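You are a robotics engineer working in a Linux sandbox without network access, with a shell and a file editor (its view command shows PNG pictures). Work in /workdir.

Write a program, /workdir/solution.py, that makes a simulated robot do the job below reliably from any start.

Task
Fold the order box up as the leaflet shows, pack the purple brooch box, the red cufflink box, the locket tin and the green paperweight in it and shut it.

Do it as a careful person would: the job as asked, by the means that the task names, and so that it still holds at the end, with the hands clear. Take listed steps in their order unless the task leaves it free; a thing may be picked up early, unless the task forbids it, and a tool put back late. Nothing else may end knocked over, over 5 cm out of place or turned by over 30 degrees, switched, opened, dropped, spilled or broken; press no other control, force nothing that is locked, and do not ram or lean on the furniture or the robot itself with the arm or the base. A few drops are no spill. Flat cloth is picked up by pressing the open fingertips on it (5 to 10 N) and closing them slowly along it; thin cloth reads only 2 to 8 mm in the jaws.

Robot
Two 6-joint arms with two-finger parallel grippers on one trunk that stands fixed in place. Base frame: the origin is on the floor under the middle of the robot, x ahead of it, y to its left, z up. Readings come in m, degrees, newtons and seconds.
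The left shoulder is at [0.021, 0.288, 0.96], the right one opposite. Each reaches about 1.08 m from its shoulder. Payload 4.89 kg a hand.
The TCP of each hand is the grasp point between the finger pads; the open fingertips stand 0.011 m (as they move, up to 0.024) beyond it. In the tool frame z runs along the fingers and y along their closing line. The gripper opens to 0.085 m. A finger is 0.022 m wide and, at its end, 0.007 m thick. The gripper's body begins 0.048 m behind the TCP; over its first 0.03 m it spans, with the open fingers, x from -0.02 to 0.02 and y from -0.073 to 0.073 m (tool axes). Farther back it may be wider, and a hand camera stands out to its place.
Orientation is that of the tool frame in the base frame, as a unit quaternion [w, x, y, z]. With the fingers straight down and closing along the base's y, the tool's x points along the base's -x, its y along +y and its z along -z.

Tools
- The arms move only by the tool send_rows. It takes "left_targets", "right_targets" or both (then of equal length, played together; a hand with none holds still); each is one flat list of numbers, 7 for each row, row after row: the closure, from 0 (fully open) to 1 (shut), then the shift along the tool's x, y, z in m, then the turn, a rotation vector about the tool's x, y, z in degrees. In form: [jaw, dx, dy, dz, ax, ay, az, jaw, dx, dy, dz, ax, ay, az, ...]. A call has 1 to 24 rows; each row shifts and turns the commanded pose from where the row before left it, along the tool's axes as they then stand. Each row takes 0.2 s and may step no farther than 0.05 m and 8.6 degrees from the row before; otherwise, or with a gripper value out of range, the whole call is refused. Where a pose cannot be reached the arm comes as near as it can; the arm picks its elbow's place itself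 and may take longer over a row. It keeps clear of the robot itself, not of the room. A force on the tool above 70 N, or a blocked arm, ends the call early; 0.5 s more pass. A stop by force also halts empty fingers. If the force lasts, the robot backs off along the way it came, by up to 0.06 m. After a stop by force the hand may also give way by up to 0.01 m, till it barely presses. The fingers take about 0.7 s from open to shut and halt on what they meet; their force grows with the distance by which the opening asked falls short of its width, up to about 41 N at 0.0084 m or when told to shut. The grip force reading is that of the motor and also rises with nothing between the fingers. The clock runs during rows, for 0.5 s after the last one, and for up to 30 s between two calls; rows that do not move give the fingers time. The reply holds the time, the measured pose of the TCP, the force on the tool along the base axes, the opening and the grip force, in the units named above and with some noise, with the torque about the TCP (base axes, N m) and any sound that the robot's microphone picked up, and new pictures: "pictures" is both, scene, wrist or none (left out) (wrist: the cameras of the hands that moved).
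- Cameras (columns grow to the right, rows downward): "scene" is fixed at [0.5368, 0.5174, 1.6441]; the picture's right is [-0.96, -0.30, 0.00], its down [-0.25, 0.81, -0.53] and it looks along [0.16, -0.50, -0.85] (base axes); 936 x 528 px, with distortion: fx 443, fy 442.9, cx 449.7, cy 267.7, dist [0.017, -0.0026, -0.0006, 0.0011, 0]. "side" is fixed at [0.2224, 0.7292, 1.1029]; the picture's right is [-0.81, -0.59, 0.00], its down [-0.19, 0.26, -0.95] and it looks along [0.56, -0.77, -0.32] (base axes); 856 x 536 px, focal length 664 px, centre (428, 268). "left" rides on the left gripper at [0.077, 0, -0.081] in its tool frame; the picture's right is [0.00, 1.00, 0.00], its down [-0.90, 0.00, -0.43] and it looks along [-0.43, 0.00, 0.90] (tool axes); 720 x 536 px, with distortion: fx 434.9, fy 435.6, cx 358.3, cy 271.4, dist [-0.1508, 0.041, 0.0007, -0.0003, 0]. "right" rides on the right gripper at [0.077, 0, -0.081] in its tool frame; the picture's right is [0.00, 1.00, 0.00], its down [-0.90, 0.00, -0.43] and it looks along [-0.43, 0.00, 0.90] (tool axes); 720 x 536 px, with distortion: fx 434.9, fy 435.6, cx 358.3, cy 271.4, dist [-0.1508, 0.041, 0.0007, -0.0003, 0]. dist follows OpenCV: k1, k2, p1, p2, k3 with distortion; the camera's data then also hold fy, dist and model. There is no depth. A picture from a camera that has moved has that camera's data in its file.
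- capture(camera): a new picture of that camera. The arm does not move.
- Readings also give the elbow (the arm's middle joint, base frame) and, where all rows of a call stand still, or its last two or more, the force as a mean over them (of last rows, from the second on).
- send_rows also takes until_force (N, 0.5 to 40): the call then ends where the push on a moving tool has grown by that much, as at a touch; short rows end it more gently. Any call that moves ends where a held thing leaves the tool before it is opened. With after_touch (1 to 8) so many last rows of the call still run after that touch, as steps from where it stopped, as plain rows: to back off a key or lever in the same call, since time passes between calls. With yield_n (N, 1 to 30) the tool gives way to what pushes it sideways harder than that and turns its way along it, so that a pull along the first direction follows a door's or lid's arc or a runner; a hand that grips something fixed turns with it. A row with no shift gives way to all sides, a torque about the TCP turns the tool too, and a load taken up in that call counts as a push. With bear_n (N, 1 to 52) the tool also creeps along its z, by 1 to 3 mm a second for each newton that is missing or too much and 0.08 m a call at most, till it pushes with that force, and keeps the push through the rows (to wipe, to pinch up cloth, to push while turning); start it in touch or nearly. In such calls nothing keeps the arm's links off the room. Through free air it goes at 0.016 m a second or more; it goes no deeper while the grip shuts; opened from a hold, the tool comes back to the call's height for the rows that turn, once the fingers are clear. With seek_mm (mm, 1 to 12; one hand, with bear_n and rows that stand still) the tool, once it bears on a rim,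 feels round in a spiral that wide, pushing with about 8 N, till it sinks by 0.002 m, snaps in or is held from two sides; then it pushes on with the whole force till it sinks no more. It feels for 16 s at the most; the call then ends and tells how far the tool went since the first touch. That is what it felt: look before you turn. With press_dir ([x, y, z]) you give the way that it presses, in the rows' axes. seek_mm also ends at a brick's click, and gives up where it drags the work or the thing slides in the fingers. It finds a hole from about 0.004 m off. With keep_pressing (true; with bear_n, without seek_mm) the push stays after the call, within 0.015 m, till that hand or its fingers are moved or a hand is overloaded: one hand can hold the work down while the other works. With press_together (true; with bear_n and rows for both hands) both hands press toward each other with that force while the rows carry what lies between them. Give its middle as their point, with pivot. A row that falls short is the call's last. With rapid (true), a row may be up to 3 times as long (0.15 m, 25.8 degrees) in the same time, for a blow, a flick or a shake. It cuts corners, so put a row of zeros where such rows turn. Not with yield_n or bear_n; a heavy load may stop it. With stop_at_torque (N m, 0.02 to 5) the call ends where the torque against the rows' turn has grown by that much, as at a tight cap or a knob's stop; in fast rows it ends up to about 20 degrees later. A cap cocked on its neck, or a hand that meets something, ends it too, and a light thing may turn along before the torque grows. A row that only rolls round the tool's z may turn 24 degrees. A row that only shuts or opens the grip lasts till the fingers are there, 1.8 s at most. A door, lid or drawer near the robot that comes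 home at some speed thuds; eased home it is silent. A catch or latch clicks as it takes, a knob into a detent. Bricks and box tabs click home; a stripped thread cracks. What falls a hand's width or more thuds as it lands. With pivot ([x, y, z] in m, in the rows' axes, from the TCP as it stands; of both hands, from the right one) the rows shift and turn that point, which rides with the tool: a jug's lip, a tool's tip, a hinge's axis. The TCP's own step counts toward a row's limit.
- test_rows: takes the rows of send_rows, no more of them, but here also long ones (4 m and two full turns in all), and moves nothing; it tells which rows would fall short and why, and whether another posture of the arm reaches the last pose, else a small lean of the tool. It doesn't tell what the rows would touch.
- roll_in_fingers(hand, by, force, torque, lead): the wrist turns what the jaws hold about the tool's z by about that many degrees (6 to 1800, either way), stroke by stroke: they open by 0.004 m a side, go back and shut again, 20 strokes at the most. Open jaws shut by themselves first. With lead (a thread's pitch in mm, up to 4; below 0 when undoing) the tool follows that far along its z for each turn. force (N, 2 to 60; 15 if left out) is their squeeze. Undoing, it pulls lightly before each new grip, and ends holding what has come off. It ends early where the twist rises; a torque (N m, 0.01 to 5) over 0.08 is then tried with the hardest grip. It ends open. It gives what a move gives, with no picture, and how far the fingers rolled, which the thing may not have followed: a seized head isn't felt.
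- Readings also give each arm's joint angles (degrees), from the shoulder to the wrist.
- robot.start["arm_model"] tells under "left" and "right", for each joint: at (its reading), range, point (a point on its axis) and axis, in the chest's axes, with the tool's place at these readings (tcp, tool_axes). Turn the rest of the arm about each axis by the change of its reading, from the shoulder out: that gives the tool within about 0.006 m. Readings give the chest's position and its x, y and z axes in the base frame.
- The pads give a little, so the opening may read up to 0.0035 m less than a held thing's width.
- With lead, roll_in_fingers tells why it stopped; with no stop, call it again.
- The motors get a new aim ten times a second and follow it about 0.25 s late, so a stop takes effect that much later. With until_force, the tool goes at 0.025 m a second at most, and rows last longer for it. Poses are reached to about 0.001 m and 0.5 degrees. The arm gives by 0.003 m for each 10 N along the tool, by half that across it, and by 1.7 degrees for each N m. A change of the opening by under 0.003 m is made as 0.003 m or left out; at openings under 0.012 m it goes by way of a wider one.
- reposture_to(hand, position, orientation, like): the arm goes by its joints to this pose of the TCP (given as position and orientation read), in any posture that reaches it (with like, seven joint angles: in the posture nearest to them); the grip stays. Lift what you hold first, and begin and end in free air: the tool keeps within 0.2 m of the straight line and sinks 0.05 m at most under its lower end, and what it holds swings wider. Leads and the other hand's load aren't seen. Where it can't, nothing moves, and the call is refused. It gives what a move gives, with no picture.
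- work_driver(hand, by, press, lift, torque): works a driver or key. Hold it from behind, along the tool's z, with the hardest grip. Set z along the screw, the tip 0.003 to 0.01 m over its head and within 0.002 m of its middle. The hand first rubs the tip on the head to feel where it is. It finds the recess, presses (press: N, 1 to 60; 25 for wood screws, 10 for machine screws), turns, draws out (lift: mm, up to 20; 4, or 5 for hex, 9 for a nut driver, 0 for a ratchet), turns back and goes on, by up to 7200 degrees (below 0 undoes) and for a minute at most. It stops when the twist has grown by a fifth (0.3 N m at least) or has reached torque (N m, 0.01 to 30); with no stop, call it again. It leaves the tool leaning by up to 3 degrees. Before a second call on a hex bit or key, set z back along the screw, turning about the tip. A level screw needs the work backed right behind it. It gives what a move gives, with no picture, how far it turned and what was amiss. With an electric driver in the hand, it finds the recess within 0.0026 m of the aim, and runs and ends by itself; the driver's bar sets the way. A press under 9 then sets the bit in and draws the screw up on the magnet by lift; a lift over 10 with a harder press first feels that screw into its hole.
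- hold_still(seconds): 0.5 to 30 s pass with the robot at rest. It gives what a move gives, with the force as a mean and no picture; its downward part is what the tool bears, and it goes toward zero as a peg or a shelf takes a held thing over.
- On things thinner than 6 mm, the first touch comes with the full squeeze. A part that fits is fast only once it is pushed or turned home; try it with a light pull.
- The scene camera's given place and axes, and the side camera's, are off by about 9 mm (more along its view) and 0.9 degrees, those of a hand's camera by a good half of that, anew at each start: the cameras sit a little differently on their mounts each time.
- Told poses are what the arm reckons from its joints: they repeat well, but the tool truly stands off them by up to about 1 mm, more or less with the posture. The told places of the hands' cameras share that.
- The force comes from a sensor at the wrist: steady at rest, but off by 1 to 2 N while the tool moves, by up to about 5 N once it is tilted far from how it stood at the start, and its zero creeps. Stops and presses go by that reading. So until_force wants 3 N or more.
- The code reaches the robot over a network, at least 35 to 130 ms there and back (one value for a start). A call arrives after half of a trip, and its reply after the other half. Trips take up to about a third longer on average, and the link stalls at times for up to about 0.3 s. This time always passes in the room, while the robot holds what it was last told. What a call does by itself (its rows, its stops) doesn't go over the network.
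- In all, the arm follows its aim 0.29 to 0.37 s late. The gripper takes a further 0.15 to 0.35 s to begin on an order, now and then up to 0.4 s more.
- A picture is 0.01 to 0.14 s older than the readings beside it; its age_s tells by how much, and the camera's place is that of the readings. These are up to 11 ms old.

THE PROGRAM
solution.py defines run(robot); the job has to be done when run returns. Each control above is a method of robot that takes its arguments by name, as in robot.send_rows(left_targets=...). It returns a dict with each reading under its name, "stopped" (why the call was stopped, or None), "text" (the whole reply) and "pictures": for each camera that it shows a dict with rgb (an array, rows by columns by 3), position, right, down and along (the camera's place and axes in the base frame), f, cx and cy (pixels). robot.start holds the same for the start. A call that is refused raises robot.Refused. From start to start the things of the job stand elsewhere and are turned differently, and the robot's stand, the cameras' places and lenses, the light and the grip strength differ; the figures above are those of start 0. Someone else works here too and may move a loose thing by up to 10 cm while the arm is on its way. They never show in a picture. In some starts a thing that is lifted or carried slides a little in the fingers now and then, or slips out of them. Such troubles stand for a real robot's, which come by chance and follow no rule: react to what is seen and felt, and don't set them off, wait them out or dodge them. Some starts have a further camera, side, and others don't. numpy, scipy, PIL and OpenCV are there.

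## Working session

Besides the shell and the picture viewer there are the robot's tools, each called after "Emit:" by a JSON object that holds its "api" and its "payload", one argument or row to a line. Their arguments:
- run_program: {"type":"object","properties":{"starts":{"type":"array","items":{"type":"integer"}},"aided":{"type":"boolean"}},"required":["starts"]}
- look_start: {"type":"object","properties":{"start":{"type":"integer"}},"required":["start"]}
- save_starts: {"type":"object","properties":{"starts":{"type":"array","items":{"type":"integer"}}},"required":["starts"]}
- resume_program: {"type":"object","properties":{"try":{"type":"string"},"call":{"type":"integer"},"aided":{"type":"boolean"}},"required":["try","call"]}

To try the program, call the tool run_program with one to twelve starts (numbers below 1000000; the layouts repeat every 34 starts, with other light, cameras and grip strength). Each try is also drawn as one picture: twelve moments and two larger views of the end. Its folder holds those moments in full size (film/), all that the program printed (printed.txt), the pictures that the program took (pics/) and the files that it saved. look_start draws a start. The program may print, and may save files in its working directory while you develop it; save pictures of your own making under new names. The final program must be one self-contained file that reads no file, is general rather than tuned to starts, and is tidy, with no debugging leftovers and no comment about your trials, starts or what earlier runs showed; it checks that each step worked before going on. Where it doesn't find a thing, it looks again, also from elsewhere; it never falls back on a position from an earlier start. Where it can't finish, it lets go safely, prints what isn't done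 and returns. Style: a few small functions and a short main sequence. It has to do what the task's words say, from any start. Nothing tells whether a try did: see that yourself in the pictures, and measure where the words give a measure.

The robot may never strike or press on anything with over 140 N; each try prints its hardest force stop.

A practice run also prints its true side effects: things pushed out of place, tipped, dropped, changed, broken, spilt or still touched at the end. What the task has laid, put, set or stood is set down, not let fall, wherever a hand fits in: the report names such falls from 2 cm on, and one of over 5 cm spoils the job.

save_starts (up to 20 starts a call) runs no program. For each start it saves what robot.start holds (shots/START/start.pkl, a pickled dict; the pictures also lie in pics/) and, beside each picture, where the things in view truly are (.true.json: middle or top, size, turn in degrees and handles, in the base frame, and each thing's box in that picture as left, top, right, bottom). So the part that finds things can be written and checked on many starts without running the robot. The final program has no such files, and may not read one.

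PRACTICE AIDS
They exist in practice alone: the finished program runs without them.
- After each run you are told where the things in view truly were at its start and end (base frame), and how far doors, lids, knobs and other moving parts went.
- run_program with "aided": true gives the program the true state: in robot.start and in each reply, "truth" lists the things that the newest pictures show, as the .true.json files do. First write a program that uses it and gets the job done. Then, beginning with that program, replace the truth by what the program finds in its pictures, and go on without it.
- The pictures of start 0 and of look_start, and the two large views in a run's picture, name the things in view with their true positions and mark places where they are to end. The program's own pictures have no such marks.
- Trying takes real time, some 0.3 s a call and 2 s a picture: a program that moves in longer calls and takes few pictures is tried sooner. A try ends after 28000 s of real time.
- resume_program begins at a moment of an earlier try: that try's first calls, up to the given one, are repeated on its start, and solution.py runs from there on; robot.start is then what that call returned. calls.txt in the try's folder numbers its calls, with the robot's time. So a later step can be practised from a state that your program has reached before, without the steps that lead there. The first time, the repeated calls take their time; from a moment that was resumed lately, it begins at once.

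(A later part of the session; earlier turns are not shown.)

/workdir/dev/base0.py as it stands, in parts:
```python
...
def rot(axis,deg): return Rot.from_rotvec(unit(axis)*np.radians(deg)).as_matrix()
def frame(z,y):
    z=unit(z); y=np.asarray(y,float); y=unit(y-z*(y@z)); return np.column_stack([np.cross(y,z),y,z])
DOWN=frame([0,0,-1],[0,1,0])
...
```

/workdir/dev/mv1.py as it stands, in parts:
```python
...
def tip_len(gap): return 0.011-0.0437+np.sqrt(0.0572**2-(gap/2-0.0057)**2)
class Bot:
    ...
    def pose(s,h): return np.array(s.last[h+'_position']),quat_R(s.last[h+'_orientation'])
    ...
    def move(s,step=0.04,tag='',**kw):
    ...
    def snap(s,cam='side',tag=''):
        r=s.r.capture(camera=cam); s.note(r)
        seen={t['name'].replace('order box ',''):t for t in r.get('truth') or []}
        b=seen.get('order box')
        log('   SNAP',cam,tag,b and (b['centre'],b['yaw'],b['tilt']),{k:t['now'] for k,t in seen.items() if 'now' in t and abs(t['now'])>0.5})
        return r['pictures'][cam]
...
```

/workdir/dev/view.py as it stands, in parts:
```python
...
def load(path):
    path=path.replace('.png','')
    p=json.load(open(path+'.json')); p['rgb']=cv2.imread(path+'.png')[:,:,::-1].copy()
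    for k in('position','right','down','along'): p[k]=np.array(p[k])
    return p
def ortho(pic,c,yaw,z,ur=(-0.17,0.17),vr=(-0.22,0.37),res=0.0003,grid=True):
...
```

```bash
cd /workdir; ls; ls dev runs; cat dev/base0.py dev/mv1.py
```

```text
dev
pics
runs
shots
solution.py
start0
dev:
base0.py
ex1.py
ex2.py
ex3.py
ex4.py
ex5.py
geo.py
kin.py
mv0.py
mv1.py
poses.npy
view.py

runs:
003_start0
004_start0
005_start11
006_start11
007_start0
008_start0
009_start0
import numpy as np, cv2
from scipy.spatial.transform import Rotation as Rot, Slerp

def quat_R(q): return Rot.from_quat([q[1],q[2],q[3],q[0]]).as_matrix()
def R_quat(R):
    q=Rot.from_matrix(R).as_quat(); return [q[3],q[0],q[1],q[2]]
def unit(v):
    v=np.asarray(v,float); return v/np.linalg.norm(v)
def rot(axis,deg): return Rot.from_rotvec(unit(axis)*np.radians(deg)).as_matrix()
def frame(z,y):
    z=unit(z); y=np.asarray(y,float); y=unit(y-z*(y@z)); return np.column_stack([np.cross(y,z),y,z])
DOWN=frame([0,0,-1],[0,1,0])
def ray(pic,uv):
    K=np.array([[pic['f'],0,pic['cx']],[0,pic.get('fy',pic['f']),pic['cy']],[0,0,1.]])
    d=np.array(pic.get('dist',np.zeros(5)),float)
    n=cv2.undistortPointsIter(np.asarray(uv,float).reshape(-1,1,2),K,d,None,None,(3,30,1e-9)).reshape(-1,2)
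    return n[:,:1]*np.array(pic['right'])+n[:,1:]*np.array(pic['down'])+np.array(pic['along'])
def on_plane(pic,uv,z):
    r=ray(pic,uv); p=np.array(pic['position']); return p+r*((z-p[2])/r[:,2:3])
def project(pic,P):
    P=np.asarray(P,float).reshape(-1,3)-np.array(pic['position'])
    x=P@np.array(pic['right']);y=P@np.array(pic['down']);z=P@np.array(pic['along'])
    x=x/z;y=y/z
    k1,k2,p1,p2,k3=pic.get('dist',np.zeros(5)); r2=x*x+y*y; g=1+k1*r2+k2*r2*r2+k3*r2**3
    xd=x*g+2*p1*x*y+p2*(r2+2*x*x); yd=y*g+p1*(r2+2*y*y)+2*p2*x*y
    return np.column_stack([pic['f']*xd+pic['cx'],pic.get('fy',pic['f'])*yd+pic['cy']])
HANDS=('left','right')
Z=np.array([0,0,1.])
def tip_len(gap): return 0.011-0.0437+np.sqrt(0.0572**2-(gap/2-0.0057)**2)
class Bot:
    def __init__(s,robot):
        s.r=robot; s.last=robot.start; s.truth={}; s.note(robot.start)
        s.cmd={h:s.pose(h) for h in HANDS}
        s.jaw={h:float(np.clip(1-s.last[h+'_finger_gap']/0.085,0,1)) for h in HANDS}
        for h in HANDS:
            if s.jaw[h]>0.97: s.jaw[h]=1.
    def note(s,r):
        if 'left_position' in r: s.last=r
        for t in r.get('truth') or []: s.truth[t['name'].replace('order box ','')]=t
        return r
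    def pose(s,h): return np.array(s.last[h+'_position']),quat_R(s.last[h+'_orientation'])
    def force(s,h): return np.array(s.last.get(h+'_mean force',s.last[h+'_force']))
    def rows(s,h,way,step,turn=8.):
        p0,R0=s.cmd[h]; out=[]
        for w in way:
            p=np.array(w[0],float); R=R0 if w[1] is None else w[1]
            if len(w)>2 and w[2] is not None: s.jaw[h]=w[2]
            rv=Rot.from_matrix(R0.T@R).as_rotvec()
            n=int(max(1,np.ceil(np.linalg.norm(p-p0)/step-1e-6),np.ceil(np.degrees(np.linalg.norm(rv))/turn)))
            for i in range(n):
                out.append([s.jaw[h],*(R0.T@(p-np.array(s.cmd[h][0]))/n),*np.degrees(rv/n)]); R0=R0@Rot.from_rotvec(rv/n).as_matrix()
            p0,R0=p,R; s.cmd[h]=(p,R)
        return out
    def move(s,step=0.04,tag='',**kw):
        rows={h:s.rows(h,kw.pop(h),step) for h in HANDS if h in kw}
        n=max(map(len,rows.values()))
        for h in rows: rows[h]+=[[s.jaw[h],0,0,0,0,0,0]]*(n-len(rows[h]))
        pics=kw.pop('pictures','none')
        for i in range(0,n,24):
            s.note(s.r.send_rows(**{h+'_targets':[float(x) for r in rows[h][i:i+24] for x in r] for h in rows},pictures=pics if i+24>=n else 'none',**kw))
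            if s.last['stopped']: break
        for h in rows:
            p,R=s.pose(h)
            log('%6.1f'%s.last['clock'],tag,h,'p',np.round(p*1000,1),'err',np.round((p-s.cmd[h][0])*1000,1),'ang %.1f'%np.degrees(Rot.from_matrix(R.T@s.cmd[h][1]).magnitude()),'F',s.force(h),'gap',s.last[h+'_finger_gap'],(s.last['stopped'] or '')[:60],s.extra())
            if s.last['stopped'] or 'bear_n' in kw or RESYNC: s.cmd[h]=(p,R)
        return s.last
    def extra(s):
        known=('clock','left_','right_','chest','left joints','right joints','stopped')
        return ' | '.join(l for l in s.last['text'].split('\n') if not l.startswith(known))[:300]
    def snap(s,cam='side',tag=''):
        r=s.r.capture(camera=cam); s.note(r)
        seen={t['name'].replace('order box ',''):t for t in r.get('truth') or []}
        b=seen.get('order box')
        log('   SNAP',cam,tag,b and (b['centre'],b['yaw'],b['tilt']),{k:t['now'] for k,t in seen.items() if 'now' in t and abs(t['now'])>0.5})
        return r['pictures'][cam]
RESYNC=False

def log(*a):
    with open('log.txt','a') as f: print(*a,file=f)
```

```bash
cd /workdir/dev; cat kin.py view.py ex5.py; ls ../start0/pics ../shots/0 ../shots/0/pics; cat ../shots/0/pics/*scene.true.json | head -150
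```

```text
import pickle,sys
sys.path.insert(0,'/workdir/dev')
from base0 import *
S0=pickle.load(open('/workdir/shots/0/start.pkl','rb'))
AM=S0['arm_model']; CH=np.array([0,0,0.96])
J=[0,1,3,4,5,6]
def fk(h,q):
    m=AM[h]; R=np.eye(3); t=np.zeros(3); pts=[]; axs=[]
    for k,j in enumerate(J):
        p=np.array(m['point'][j]); a=unit(m['axis'][j])
        pts.append(R@p+t+CH); axs.append(R@a)
        Q=Rot.from_rotvec(a*np.radians(q[k]-m['at'][j])).as_matrix()
        t=R@(p-Q@p)+t; R=R@Q
    return R@np.array(m['tcp'])+t+CH,R@np.array(m['tool_axes']).T,np.array(pts),np.array(axs)
def home(h): return np.array([AM[h]['at'][j] for j in J])
def ik(h,p,R,q=None,it=60):
    q=home(h) if q is None else np.array(q,float)
    lo,hi=np.array([AM[h]['range'][j] for j in J]).T
    for i in range(it):
        P,Q,pts,axs=fk(h,q)
        e=np.r_[p-P,0.3*Rot.from_matrix(R@Q.T).as_rotvec()]
        if np.linalg.norm(e)<2e-4: break
        Jm=np.vstack([np.cross(axs,P-pts).T,0.3*axs.T])
        dq=np.degrees(Jm.T@np.linalg.solve(Jm@Jm.T+2e-4*np.eye(6),e)); dq*=min(1,15/np.abs(dq).max())
        q=np.clip(q+dq,lo,hi); q[2]=max(q[2],4)
    return q,np.linalg.norm(e)
if __name__=='__main__':
    print(fk('left',[-6.8,19.6,113.7,133.3,90.2,-6.8])[:2]); print(fk('right',[12.9,55.3,47.0,141.4,98.4,10.2])[0])
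    for h in('left','right'):
      for tilt in (0,20,40):
        out=[]
        for y in np.arange(-0.1,0.65,0.1):
            base=np.array([0.06,0.42 if h=='left' else -0.42,0]); best=0
            R=frame([0,(-1 if h=='left' else 1)*np.sin(np.radians(tilt)),-np.cos(np.radians(tilt))],[0,1,0]); q=None
            for x in np.arange(0.5,1.15,0.01):
                q,e=ik(h,np.array([x,y,0.75])-R[:,2]*0.024,R,q)
                if e<1e-3 and q[2]>15: best=x
                else: break
            out.append('%.1f:%.2f'%(y,best))
        print(h,tilt,*out)
import json,sys,glob,os
sys.path.insert(0,'/workdir/dev')
from base0 import *
def load(path):
    path=path.replace('.png','')
    p=json.load(open(path+'.json')); p['rgb']=cv2.imread(path+'.png')[:,:,::-1].copy()
    for k in('position','right','down','along'): p[k]=np.array(p[k])
    return p
def ortho(pic,c,yaw,z,ur=(-0.17,0.17),vr=(-0.22,0.37),res=0.0003,grid=True):
    # columns: v (box y), rows: u (box x)
    u=np.arange(ur[0],ur[1],res); v=np.arange(vr[0],vr[1],res)
    V,U=np.meshgrid(v,u); R=rot([0,0,1],yaw)
    P=np.stack([U,V,0*U],-1).reshape(-1,3)@R.T+[c[0],c[1],z]
    uv=project(pic,P).reshape(*U.shape,2).astype(np.float32)
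    im=cv2.remap(pic['rgb'][:,:,::-1],uv[...,0],uv[...,1],cv2.INTER_CUBIC).copy()
    if grid:
        for k in range(int(np.ceil(vr[0]*100)),int(vr[1]*100)+1):
            x=int(round((k/100-vr[0])/res))
            for m in range(int(np.ceil(ur[0]*100)),int(ur[1]*100)+1):
                y=int(round((m/100-ur[0])/res)); cv2.circle(im,(x,y),1,(0,0,255) if k%5==0 or m%5==0 else (255,255,255),-1)
                if k==int(np.ceil(vr[0]*100)) and m%2==0: cv2.putText(im,str(m*10),(2,y+4),0,0.45,(0,255,255),1)
            if k%2==0: cv2.putText(im,str(k*10),(x-12,12),0,0.45,(0,255,255),1)
    return im
def run(robot):
    b=Bot(robot)
    c=np.array([0.765,0.091,0.74]); B=rot(Z,8.2)
    W=lambda u,v,z: c+B@np.array([u,v,z])/1000
    T=tip_len(0)
    Rr=frame(B@[0,0.57,-0.82],B@[-1,0,0]); Th=tip_len(0.05)
    b.move(right=[(W(30,-20,120)-Rr[:,2]*Th,Rr,1-50/85),(W(30,-20,13)-Rr[:,2]*Th,Rr)],left=[([0.55,0.25,0.9],DOWN,1.)])
    b.move(right=[b.cmd['right']]*8,bear_n=35,keep_pressing=True,press_dir=list(Rr.T@-Z))
    R2=frame(B@[0.5,0,-0.866],B@[0,1,0])
    P=lambda u,z,v=30,R=R2:(W(u,v,z)-R[:,2]*T+R[:,0]*0.011,R)
    def A(a,r=40):
        a=np.radians(a); return P(-94.7-r*np.cos(a)-1.5*np.sin(a),1.5+r*np.sin(a)-1.5*np.cos(a))
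    arc=lambda a0,a1,r=40:[A(a,r) for a in np.linspace(a0,a1,int(abs(a1-a0)/15)+2)[1:]]
    b.move(left=[P(-170,60),P(-165,-10),P(-133,-10),P(-133,5),A(20)]+arc(20,90));b.snap(tag='in')
    b.move(left=arc(90,30)+[P(-150,20)]);b.snap(tag='out')
    b.move(left=arc(30,90)+arc(90,30)+arc(30,90)+arc(90,30)+[P(-150,20)]);b.snap(tag='out after 2 more')
    b.move(left=arc(30,90)+[A(90)]*4);b.snap(tag='in')
    for k in range(3):
        b.note(robot.hold_still(seconds=5)); log('hold',b.force('left'))
    for a in (80,70,60,50,40):
        b.move(left=[A(a)]*6,tag=str(a))
    b.move(left=[P(-150,20)]*5);b.snap(tag='out after hold')
    for a in (60,75,90,105,120,135):
        b.move(left=[A(a)]*6,tag=str(a))
    b.move(left=arc(135,155));b.snap(tag='in')
    b.move(left=arc(155,50)+[P(-150,25)]);b.snap(tag='out')
    b.move(left=arc(50,170));b.snap(tag='in')
    b.move(left=arc(170,50)+[P(-150,25)]);b.snap(tag='out')
    b.note(robot.hold_still(seconds=10));b.snap(tag='out later')
../shots/0:
pics
start.pkl

../shots/0/pics:
000_left.json
000_left.png
000_left.true.json
000_right.json
000_right.png
000_right.true.json
000_scene.json
000_scene.png
000_scene.true.json
000_side.json
000_side.png
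000_side.true.json

../start0/pics:
000_left.json
000_left.png
000_right.json
000_right.png
000_scene.json
000_scene.png
000_side.json
000_side.png
{"time_s": 0.0, "things": [{"name": "order box", "centre": [0.765, 0.091, 0.741], "size": [0.189, 0.173, 0.003], "yaw": 8.0, "tilt": 0, "foot_top_z": [0.74, 0.743], "box": [362, 265, 456, 341]}, {"name": "purple brooch box", "centre": [0.797, -0.194, 0.762], "size": [0.052, 0.052, 0.02], "yaw": -19.0, "tilt": 0, "foot_top_z": [0.752, 0.772], "box": [421, 190, 448, 214]}, {"name": "order box inside", "top": [0.765, 0.092, 0.743], "size": [0.162, 0.136], "yaw": 8.0}, {"name": "red cufflink box", "centre": [0.844, -0.312, 0.762], "size": [0.054, 0.04, 0.02], "yaw": -29.0, "tilt": 0, "foot_top_z": [0.752, 0.772], "box": [419, 156, 443, 178]}, {"name": "locket tin", "centre": [0.88, -0.229, 0.761], "size": [0.049, 0.049, 0.019], "yaw": -23.0, "tilt": 0, "foot_top_z": [0.752, 0.771], "box": [400, 177, 419, 195]}, {"name": "green paperweight", "centre": [0.762, -0.276, 0.762], "size": [0.046, 0.046, 0.021], "yaw": -23.0, "tilt": 0, "foot_top_z": [0.752, 0.773], "box": [448, 176, 464, 192]}, {"name": "order box left back ear", "centre": [0.631, 0.183, 0.741], "handles": [[0.638, 0.205, 0.741]], "moves": "turns", "axis": [0.99, 0.14, 0.0], "pivot": [0.634, 0.156, 0.741], "now": 0.0, "shut_open": [90.0, 0.0], "box": [443, 340, 466, 367]}, {"name": "order box left side", "centre": [0.647, 0.074, 0.741], "moves": "turns", "axis": [-0.14, 0.99, 0.0], "pivot": [0.671, 0.077, 0.741], "now": 0.0, "shut_open": [90.0, 0.0], "box": [446, 276, 475, 343]}, {"name": "order box left lid wing", "centre": [0.625, 0.293, 0.741], "handles": [[0.61, 0.302, 0.741]], "moves": "turns", "axis": [-0.14, 0.99, 0.0], "pivot": [0.645, 0.293, 0.741], "now": 0.0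, "shut_open": [90.0, 0.0], "box": [428, 365, 456, 438]}, {"name": "order box back wall", "centre": [0.749, 0.201, 0.741], "moves": "turns", "axis": [0.99, 0.14, 0.0], "pivot": [0.753, 0.177, 0.741], "now": -0.0, "shut_open": [90.0, 0.0], "box": [356, 330, 445, 363]}, {"name": "order box left front ear", "centre": [0.663, -0.038, 0.741], "handles": [[0.676, -0.059, 0.741]], "moves": "turns", "axis": [-0.99, -0.14, 0.0], "pivot": [0.658, -0.009, 0.741], "now": -0.0, "shut_open": [90.0, 0.0], "box": [457, 255, 477, 278]}, {"name": "order box lid", "centre": [0.734, 0.306, 0.741], "moves": "turns", "axis": [0.99, 0.14, 0.0], "pivot": [0.745, 0.225, 0.741], "now": 0.0, "shut_open": [90.0, 0.0], "box": [337, 350, 440, 442]}, {"name": "order box front wall", "centre": [0.781, -0.019, 0.741], "moves": "turns", "axis": [-0.99, -0.14, 0.0], "pivot": [0.777, 0.005, 0.741], "now": -0.0, "shut_open": [90.0, 0.0], "box": [379, 248, 460, 274]}, {"name": "order box wall top", "centre": [0.785, -0.047, 0.741], "moves": "turns", "axis": [-0.99, -0.14, 0.0], "pivot": [0.784, -0.043, 0.741], "now": -0.0, "shut_open": [90.0, 0.0], "box": [385, 246, 458, 258]}, {"name": "order box inner wall", "centre": [0.789, -0.074, 0.741], "handles": [[0.791, -0.09, 0.741]], "moves": "turns", "axis": [-0.99, -0.14, 0.0], "pivot": [0.785, -0.05, 0.741], "now": -0.0, "shut_open": [90.0, 0.0], "box": [386, 232, 458, 255]}, {"name": "order box right back ear", "centre": [0.867, 0.217, 0.741], "handles": [[0.86, 0.238, 0.741]], "moves": "turns", "axis": [0.99, 0.14, 0.0], "pivot": [0.872, 0.19, 0.741], "now": 0.0, "shut_open": [90.0, 0.0], "box": [337, 326, 361, 352]}]}
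```

View /workdir/start0/pics/000_scene.png

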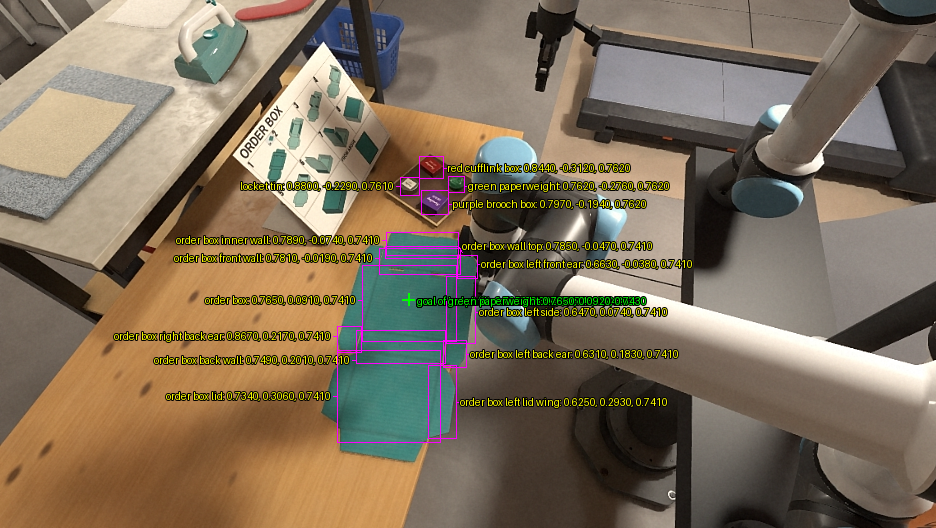

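View /workdir/start0/pics/000_side.png

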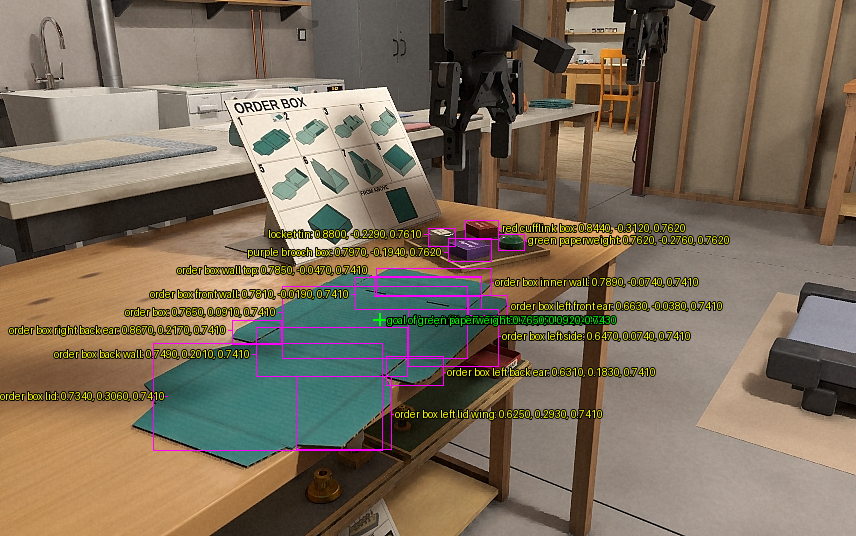

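```bash
cd /workdir; ls pics | head -50; ls runs/009_start0 runs/009_start0/pics | head -60; cat runs/009_start0/log.txt | cut -c1-220 | head -60; python3 - <<'E'
import json,glob
seen={}
for f in glob.glob('/workdir/shots/*/pics/*.true.json'):
    for t in json.load(open(f))['things']:
        if t['name'] not in seen: seen[t['name']]=t
for k,t in seen.items(): print(k,{a:b for a,b in t.items() if a not in('name','box')})
E
```

```text
runs/009_start0:
calls.txt
film
film.png
log.txt
pics
printed.txt
solution.py

runs/009_start0/pics:
000_left.json
000_left.png
000_right.json
000_right.png
000_scene.json
000_scene.png
000_side.json
000_side.png
005_side.json
005_side.png
008_side.json
008_side.png
011_side.json
011_side.png
013_side.json
013_side.png
028_side.json
028_side.png
038_side.json
038_side.png
040_side.json
040_side.png
043_side.json
043_side.png
045_side.json
045_side.png
048_side.json
048_side.png
   4.2  left p [549.6 249.9 900.1] err [-0.4 -0.1  0.1] ang 0.3 F [ 0.2 -0.4  0. ] gap 0.0  
   4.2  right p [799.6  63.6 770.8] err [0.3 0.1 0.4] ang 0.2 F [ 2.2 -0.8 -1.7] gap 0.0504  
   7.4  right p [800.6  63.7 765.5] err [ 1.3  0.2 -4.9] ang 0.8 F [-3.38 -1.45 27.99] gap 0.0528  
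  11.2  left p [642.7 103.8 797.2] err [-1.4 -0.1  0.2] ang 0.1 F [-4.3 -0.7  0.8] gap 0.0  
   SNAP side in ([0.766, 0.091, 0.741], 8.0, 0) {'left side': 86.3}
  14.4  left p [590.9  96.6 775.7] err [0.1 0.4 0.2] ang 0.2 F [ 0.  -1.6  0.5] gap 0.0  
   SNAP side out ([0.766, 0.091, 0.741], 8.0, 0) {'left side': 41.8}
  19.5  left p [591.7  96.2 775.5] err [ 0.9 -0.   0. ] ang 0.3 F [ 0.  -1.4  0.5] gap 0.0  
   SNAP side out after 2 more ([0.766, 0.091, 0.741], 8.0, 0) {'left side': 42.2}
  22.2  left p [643.9 104.  796.6] err [-0.2  0.1 -0.4] ang 0.1 F [-4.43 -1.06 -0.67] gap 0.0  
   SNAP side in ([0.766, 0.091, 0.741], 8.0, 0) {'left side': 87.1}
hold [-4.22 -1.07 -0.73]
hold [-3.91 -1.24 -0.78]
hold [-3.66 -1.41 -0.79]
  41.0 80 left p [637.7 103.2 796. ] err [ 0.5  0.3 -0.1] ang 0.2 F [-1.93 -2.41 -0.44] gap 0.0  
  42.9 70 left p [630.7 102.4 794.3] err [0.1 0.5 0.3] ang 0.2 F [-1.19 -1.72 -0.11] gap 0.0  
  44.9 60 left p [624.8 101.3 790.6] err [ 0.3  0.2 -0.3] ang 0.2 F [-0.72 -1.95  0.48] gap 0.0  
  46.9 50 left p [619.  100.4 786.6] err [ 0.   0.1 -0. ] ang 0.2 F [-0.05 -1.65  1.02] gap 0.0  
  48.9 40 left p [615.3  99.4 781.4] err [ 1.  -0.2 -0.1] ang 0.2 F [-0.24 -1.59  0.91] gap 0.0  
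  50.6  left p [591.5  96.9 775.7] err [0.7 0.7 0.2] ang 0.2 F [-0.37 -1.49  0.81] gap 0.0  
   SNAP side out after hold ([0.767, 0.091, 0.741], 8.0, 0) {'left side': 50.3}
  52.7 60 left p [624.6 101.5 791.2] err [0.1 0.4 0.3] ang 0.2 F [-1.18 -1.74  0.25] gap 0.0  
  54.7 75 left p [633.8 102.3 795.1] err [-0.1 -0.1 -0.1] ang 0.2 F [-2.29 -2.61 -0.46] gap 0.0  
  56.6 90 left p [643.1 103.9 797. ] err [-1.  0.  0.] ang 0.1 F [-3.38 -3.28  0.36] gap 0.0  
  58.6 105 left p [654.  105.4 796.6] err [-0.4  0.   0.6] ang 0.2 F [-3.84 -2.44  2.26] gap 0.0  
  60.8 120 left p [664.  106.6 793.7] err [-0.1 -0.2  1.3] ang 0.4 F [-2.96 -2.39  3.68] gap 0.0  
  62.8 135 left p [672.5 108.  788.1] err [-0.   0.   1.8] ang 0.4 F [-2.77 -2.7   3.48] gap 0.0  
  64.0  left p [679.2 109.  780.9] err [-1.6 -0.2  5.7] ang 0.7 F [-11.3  -0.2  12.8] gap 0.0  
   SNAP side in ([0.767, 0.091, 0.741], 8.0, 0) {'left side': 143.1, 'left back ear': -16.8, 'left front ear': -16.8}
  66.6  left p [591.2  96.  781.1] err [ 0.4 -0.2  0.6] ang 0.4 F [ 0.  -1.9  0.7] gap 0.0  
   SNAP side out ([0.767, 0.091, 0.741], 8.0, 0) {'left side': 75.4, 'left back ear': -5.5, 'left front ear': -5.6}
  69.3  left p [681.2 109.3 777.4] err [-3.1 -0.4 12. ] ang 0.8 F [-15.9   1.2  26.4] gap 0.0  
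   SNAP side in ([0.767, 0.091, 0.741], 8.0, 0) {'left side': 149.2, 'left back ear': -34.0, 'left front ear': -34.1}
  72.1  left p [591.3  96.1 781.1] err [ 0.5 -0.1  0.6] ang 0.4 F [-0.1 -1.6  0.4] gap 0.0  
   SNAP side out ([0.767, 0.091, 0.741], 8.0, 0) {'left side': 80.8, 'left back ear': -17.6, 'left front ear': -17.6}
   SNAP side out later ([0.767, 0.091, 0.741], 8.0, 0) {'left side': 80.8, 'left back ear': -17.6, 'left front ear': -17.6}
order box {'centre': [0.788, 0.172, 0.741], 'size': [0.189, 0.173, 0.003], 'yaw': 18.0, 'tilt': 0, 'foot_top_z': [0.74, 0.743]}
purple brooch box {'centre': [0.774, -0.12, 0.762], 'size': [0.052, 0.052, 0.02], 'yaw': 16.0, 'tilt': 0, 'foot_top_z': [0.752, 0.772]}
order box inside {'top': [0.788, 0.174, 0.743], 'size': [0.162, 0.136], 'yaw': 18.0}
red cufflink box {'centre': [0.88, -0.19, 0.762], 'size': [0.054, 0.04, 0.02], 'yaw': 6.0, 'tilt': 0, 'foot_top_z': [0.752, 0.772]}
locket tin {'centre': [0.862, -0.102, 0.761], 'size': [0.049, 0.049, 0.019], 'yaw': 12.0, 'tilt': 0, 'foot_top_z': [0.752, 0.771]}
green paperweight {'centre': [0.792, -0.208, 0.762], 'size': [0.046, 0.046, 0.021], 'yaw': 12.0, 'tilt': 0, 'foot_top_z': [0.752, 0.773]}
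order box left back ear {'centre': [0.641, 0.241, 0.741], 'handles': [[0.644, 0.264, 0.741]], 'moves': 'turns', 'axis': [0.95, 0.31, 0.0], 'pivot': [0.649, 0.214, 0.741], 'now': 0.0, 'shut_open': [90.0, 0.0]}
order box left side {'centre': [0.675, 0.135, 0.741], 'moves': 'turns', 'axis': [-0.31, 0.95, 0.0], 'pivot': [0.699, 0.143, 0.741], 'now': 0.0, 'shut_open': [90.0, 0.0]}
order box left lid wing {'centre': [0.617, 0.348, 0.741], 'handles': [[0.6, 0.355, 0.741]], 'moves': 'turns', 'axis': [-0.31, 0.95, 0.0], 'pivot': [0.636, 0.351, 0.741], 'now': 0.0, 'shut_open': [90.0, 0.0]}
order box back wall {'centre': [0.754, 0.278, 0.741], 'moves': 'turns', 'axis': [0.95, 0.31, 0.0], 'pivot': [0.762, 0.255, 0.741], 'now': -0.0, 'shut_open': [90.0, 0.0]}
order box left front ear {'centre': [0.71, 0.028, 0.741], 'handles': [[0.726, 0.01, 0.741]], 'moves': 'turns', 'axis': [-0.95, -0.31, 0.0], 'pivot': [0.7, 0.056, 0.741], 'now': -0.0, 'shut_open': [90.0, 0.0]}
order box lid {'centre': [0.721, 0.379, 0.741], 'moves': 'turns', 'axis': [0.95, 0.31, 0.0], 'pivot': [0.747, 0.301, 0.741], 'now': -0.0, 'shut_open': [90.0, 0.0]}
brown project board {'centre': [0.827, -0.155, 0.746], 'size': [0.19, 0.19, 0.012], 'yaw': 12.0, 'tilt': 0, 'foot_top_z': [0.74, 0.752]}
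order box front wall {'centre': [0.823, 0.066, 0.741], 'moves': 'turns', 'axis': [-0.95, -0.31, 0.0], 'pivot': [0.815, 0.09, 0.741], 'now': -0.0, 'shut_open': [90.0, 0.0]}
order box wall top {'centre': [0.831, 0.04, 0.741], 'moves': 'turns', 'axis': [-0.95, -0.31, 0.0], 'pivot': [0.83, 0.043, 0.741], 'now': -0.0, 'shut_open': [90.0, 0.0]}
order box inner wall {'centre': [0.84, 0.014, 0.741], 'handles': [[0.845, -0.002, 0.741]], 'moves': 'turns', 'axis': [-0.95, -0.31, 0.0], 'pivot': [0.832, 0.037, 0.741], 'now': -0.0, 'shut_open': [90.0, 0.0]}
order box right side {'centre': [0.963, 0.15, 0.741], 'moves': 'turns', 'axis': [-0.22, -0.98, 0.0], 'pivot': [0.939, 0.155, 0.741], 'now': 0.0, 'shut_open': [90.0, 0.0]}
order box right front ear {'centre': [0.8, 0.108, 0.741], 'handles': [[0.787, 0.089, 0.741]], 'moves': 'turns', 'axis': [-0.92, 0.4, 0.0], 'pivot': [0.813, 0.135, 0.741], 'now': -0.0, 'shut_open': [90.0, 0.0]}
order box right back ear {'centre': [0.833, 0.364, 0.741], 'handles': [[0.821, 0.381, 0.741]], 'moves': 'turns', 'axis': [0.92, 0.4, 0.0], 'pivot': [0.845, 0.339, 0.741], 'now': 0.0, 'shut_open': [90.0, 0.0]}
order box lid flap {'centre': [0.753, 0.486, 0.741], 'handles': [[0.75, 0.498, 0.741]], 'moves': 'turns', 'axis': [0.97, 0.23, 0.0], 'pivot': [0.758, 0.466, 0.741], 'now': 0.0, 'shut_open': [90.0, 0.0]}
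order box right lid wing {'centre': [0.756, 0.426, 0.741], 'handles': [[0.761, 0.443, 0.741]], 'moves': 'turns', 'axis': [0.59, -0.81, 0.0], 'pivot': [0.743, 0.412, 0.741], 'now': 0.0, 'shut_open': [90.0, 0.0]}
```

```bash
cd /workdir/dev; cat > lay.py <<'E'
import json,glob,sys
from view import *
P=np.load('poses.npy')
L={}
for s in range(34):
    seen={}
    for f in glob.glob(f'/workdir/shots/{s}/pics/*.true.json'):
        for t in json.load(open(f))['things']: seen[t['name']]=t
    it={k:seen[k] for k in('purple brooch box','red cufflink box','locket tin','green paperweight') if k in seen}
    L[s]=dict(pose=P[s],items=it,tray=seen.get('brown project board'))
if __name__=='__main__':
  for s in range(34):
    l=L[s]; t=l['tray']
    if t: 
        c=np.array(t['centre'][:2]); R=rot([0,0,1],t['yaw'])[:2,:2]
        C=c+np.array([[1,1],[1,-1],[-1,1],[-1,-1]])*0.095@R.T; k=C[:,1].argmax()
        ts='tray %.2f %.2f yaw %4.0f top corner %.2f %.3f minx %.2f'%(*c,t['yaw'],*C[k],C[:,0].min())
    else: ts='items mean '+str(np.round(np.mean([i['centre'][:2] for i in l['items'].values()],0),2))+str(len(l['items']))
    print(s,'%.3f %.3f %4.0f'%(l['pose'][0],l['pose'][1],np.degrees(l['pose'][2])),ts)
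E
python3 lay.py
python3 - <<'E'
import sys; sys.path.insert(0,'/workdir/dev')
from view import *
ims=[]
for s in range(34):
    p=load(f'/workdir/shots/{s}/pics/000_scene')
    im=ortho(p,(0,0),0,0.74,ur=(0.4,1.2),vr=(-0.6,0.9),res=0.005,grid=False)
    for x in (0.6,0.8,1.0): cv2.line(im,(0,int((x-0.4)/0.005)),(8,int((x-0.4)/0.005)),(0,0,255),1)
    for y in (0,0.4): cv2.line(im,(int((y+.6)/0.005),0),(int((y+.6)/0.005),8),(0,0,255),1)
    cv2.putText(im,str(s),(3,14),0,0.5,(0,255,255),2); ims.append(im)
ims+=[0*ims[0]]
cv2.imwrite('/tmp/all.png',np.vstack([np.hstack(ims[i:i+5]) for i in range(0,35,5)]))
E
```

```text
0 0.765 0.091    8 items mean [ 0.82 -0.25]4
1 0.755 0.154  -21 tray 0.77 -0.18 yaw  109 top corner 0.83 -0.063 minx 0.65
2 0.798 0.184   36 items mean [ 0.89 -0.19]4
3 0.788 0.172   18 tray 0.83 -0.15 yaw   12 top corner 0.90 -0.042 minx 0.71
4 0.745 0.188  -33 tray 0.75 -0.18 yaw -136 top corner 0.76 -0.047 minx 0.62
5 0.826 0.175   13 tray 0.77 -0.20 yaw  144 top corner 0.75 -0.065 minx 0.64
6 0.806 0.273  -22 items mean [ 0.83 -0.19]4
7 0.778 0.195   22 items mean [ 0.88 -0.17]4
8 0.769 0.215   24 tray 0.76 -0.14 yaw -157 top corner 0.81 -0.015 minx 0.63
9 0.791 0.187  -35 tray 0.68 -0.16 yaw   95 top corner 0.77 -0.061 minx 0.58
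10 0.724 0.113    6 tray 0.72 -0.20 yaw  -88 top corner 0.81 -0.107 minx 0.62
11 0.754 0.038   -7 tray 0.74 -0.35 yaw   46 top corner 0.74 -0.215 minx 0.61
12 0.831 0.215   -7 tray 0.74 -0.20 yaw -140 top corner 0.75 -0.069 minx 0.61
13 0.786 0.167    2 tray 0.85 -0.16 yaw  112 top corner 0.90 -0.035 minx 0.73
14 0.817 0.225  -36 tray 0.77 -0.15 yaw  -94 top corner 0.68 -0.045 minx 0.66
15 0.803 0.111  -15 tray 0.82 -0.23 yaw  101 top corner 0.90 -0.118 minx 0.71
16 0.777 0.275    5 tray 0.72 -0.08 yaw  -89 top corner 0.81 0.021 minx 0.62
17 0.845 0.166  -11 tray 0.87 -0.27 yaw   34 top corner 0.90 -0.142 minx 0.74
18 0.779 0.373   -4 items mean [ 0.77 -0.14]4
19 0.746 0.034   -2 items mean [ 0.82 -0.3 ]4
20 0.718 0.188   17 tray 0.75 -0.20 yaw   19 top corner 0.81 -0.080 minx 0.63
21 0.784 0.268  -30 tray 0.80 -0.13 yaw  -25 top corner 0.76 -0.004 minx 0.68
22 0.799 0.351  -33 tray 0.81 -0.03 yaw   -6 top corner 0.73 0.078 minx 0.71
23 0.847 0.176  -13 items mean [ 0.9  -0.27]4
24 0.763 0.097    0 tray 0.77 -0.32 yaw  -29 top corner 0.73 -0.189 minx 0.64
25 0.802 0.101   20 tray 0.84 -0.22 yaw  106 top corner 0.90 -0.100 minx 0.72
26 0.725 0.084   14 items mean [ 0.81 -0.22]4
27 0.747 0.149  -15 tray 0.73 -0.23 yaw  147 top corner 0.70 -0.096 minx 0.60
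28 0.754 0.015  -23 tray 0.82 -0.32 yaw  -73 top corner 0.88 -0.204 minx 0.70
29 0.775 0.190   -9 tray 0.75 -0.18 yaw  165 top corner 0.68 -0.065 minx 0.63
30 0.813 0.197  -39 tray 0.84 -0.15 yaw -106 top corner 0.78 -0.029 minx 0.72
31 0.801 0.244   30 tray 0.85 -0.15 yaw -147 top corner 0.88 -0.015 minx 0.72
32 0.787 0.142  -36 tray 0.80 -0.21 yaw   35 top corner 0.82 -0.079 minx 0.67
33 0.736 0.259  -23 tray 0.75 -0.17 yaw -136 top corner 0.75 -0.040 minx 0.62
```

View /tmp/all.png

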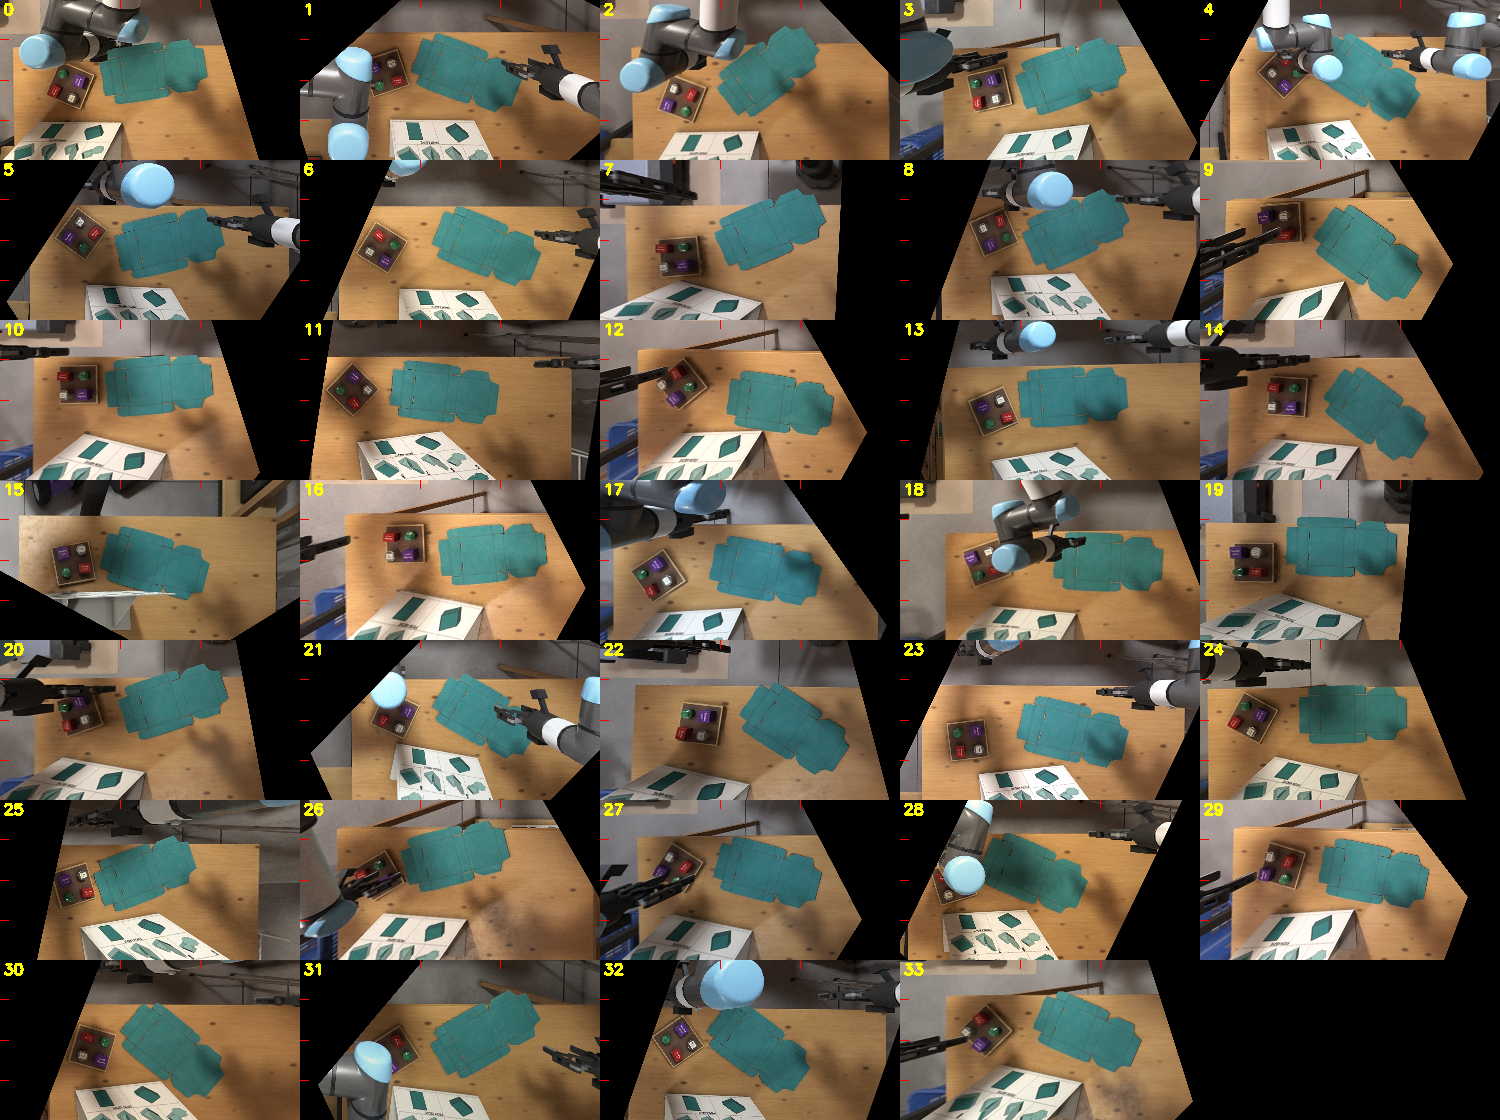

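```bash
cd /workdir/dev; cat > ex6.py <<'E'
def run(robot):
    b=Bot(robot)
    c0=np.array([0.765,0.091,0.74]); B0=rot(Z,8.2)
    c=np.array([0.735,0.13,0.74]); B=rot(Z,0)
    W=lambda u,v,z: c+B@np.array([u,v,z])/1000
    To=tip_len(0.085)
    g=np.array([0,0.04,0])
    b.move(left=[(c0+B0@g+Z*0.08,B0@DOWN,0.),(c0+B0@g+Z*(To+0.008),B0@DOWN)])
    b.move(left=[(c0+B0@g+Z*(To-0.005),B0@DOWN)],until_force=6,tag='touch')
    z=b.pose('left')[0][2]-0.74-0.002
    b.move(left=[(c0+B0@g+Z*z,B0@DOWN)]*3,tag='press')
    b.move(left=[(c+B@g+Z*z,B@DOWN)],step=0.008,tag='drag')
    b.move(left=[(c+B@g+Z*0.08,B@DOWN,1.)]); b.snap(tag='dragged')
    T=tip_len(0)
    Rr=frame(B@[0,0.57,-0.82],B@[-1,0,0]); Th=tip_len(0.05)
    P=lambda u,z,v=30,R=DOWN:(W(u,v,z)-R[:,2]*T-R[:,0]*0.011,R)
    b.move(left=[P(160,60),P(160,8)])
    b.move(right=[(W(20,-35,120)-Rr[:,2]*Th,Rr,1-50/85),(W(20,-35,13)-Rr[:,2]*Th,Rr)])
    b.move(right=[b.cmd['right']]*8,bear_n=35,keep_pressing=True,press_dir=list(Rr.T@-Z))
    b.move(left=[P(160,-5)]*1+[P(160,-5)],step=0.003,bear_n=3,tag='table') if 0 else None
    for z in (3,2,1,0,-1):
        b.move(left=[P(160,z)]*3,tag='z %d'%z)
    for u in (150,146,144,142,140,138):
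        b.move(left=[P(u,0.3)]*3,tag='u %d'%u)
    for z in (2,4,6,9,12,16,20):
        a=np.arcsin(z/49.5)
        b.move(left=[P(138-49.5*(1-np.cos(a)),z)]*3,tag='up %d'%z)
        if z in(2,4,9,20): b.snap()
    b.move(left=[P(165,20),P(165,80)]); b.snap(tag='out')
    # one-handed lift of the right wing
    b.move(right=[(W(20,-100,150)-Rr[:,2]*Th,Rr)])
    def Q(lean,gap,dz,w=-5):
        R=rot([0,1,0],-lean)@frame([0,0,-1],[1,0,0])
        return (W(90+w,225,3+dz)+R[:,1]*gap/2000-R[:,2]*tip_len(gap/1000),R,1-gap/85)
    b.move(left=[Q(-3,56,80),Q(-3,56,6)]+[Q(-3,56,6)]*3,tag='over wing')
    b.move(left=[Q(-3,56,-10)]*4,tag='press')
    b.move(left=[Q(-3,48,-10)]*5,tag='close')
    b.move(left=[Q(-3,43,-10)]*5,tag='close');b.snap()
    for a in (3,10,20,35,50):
        b.move(left=[Q(a,43,-10)]*3,tag='lean %d'%a);b.snap()
    b.move(left=[Q(50,60,0)]*4+[Q(30,60,60)]);b.snap()
E
cat base0.py mv1.py ex6.py > ../solution.py
```

```text
(no output)
```

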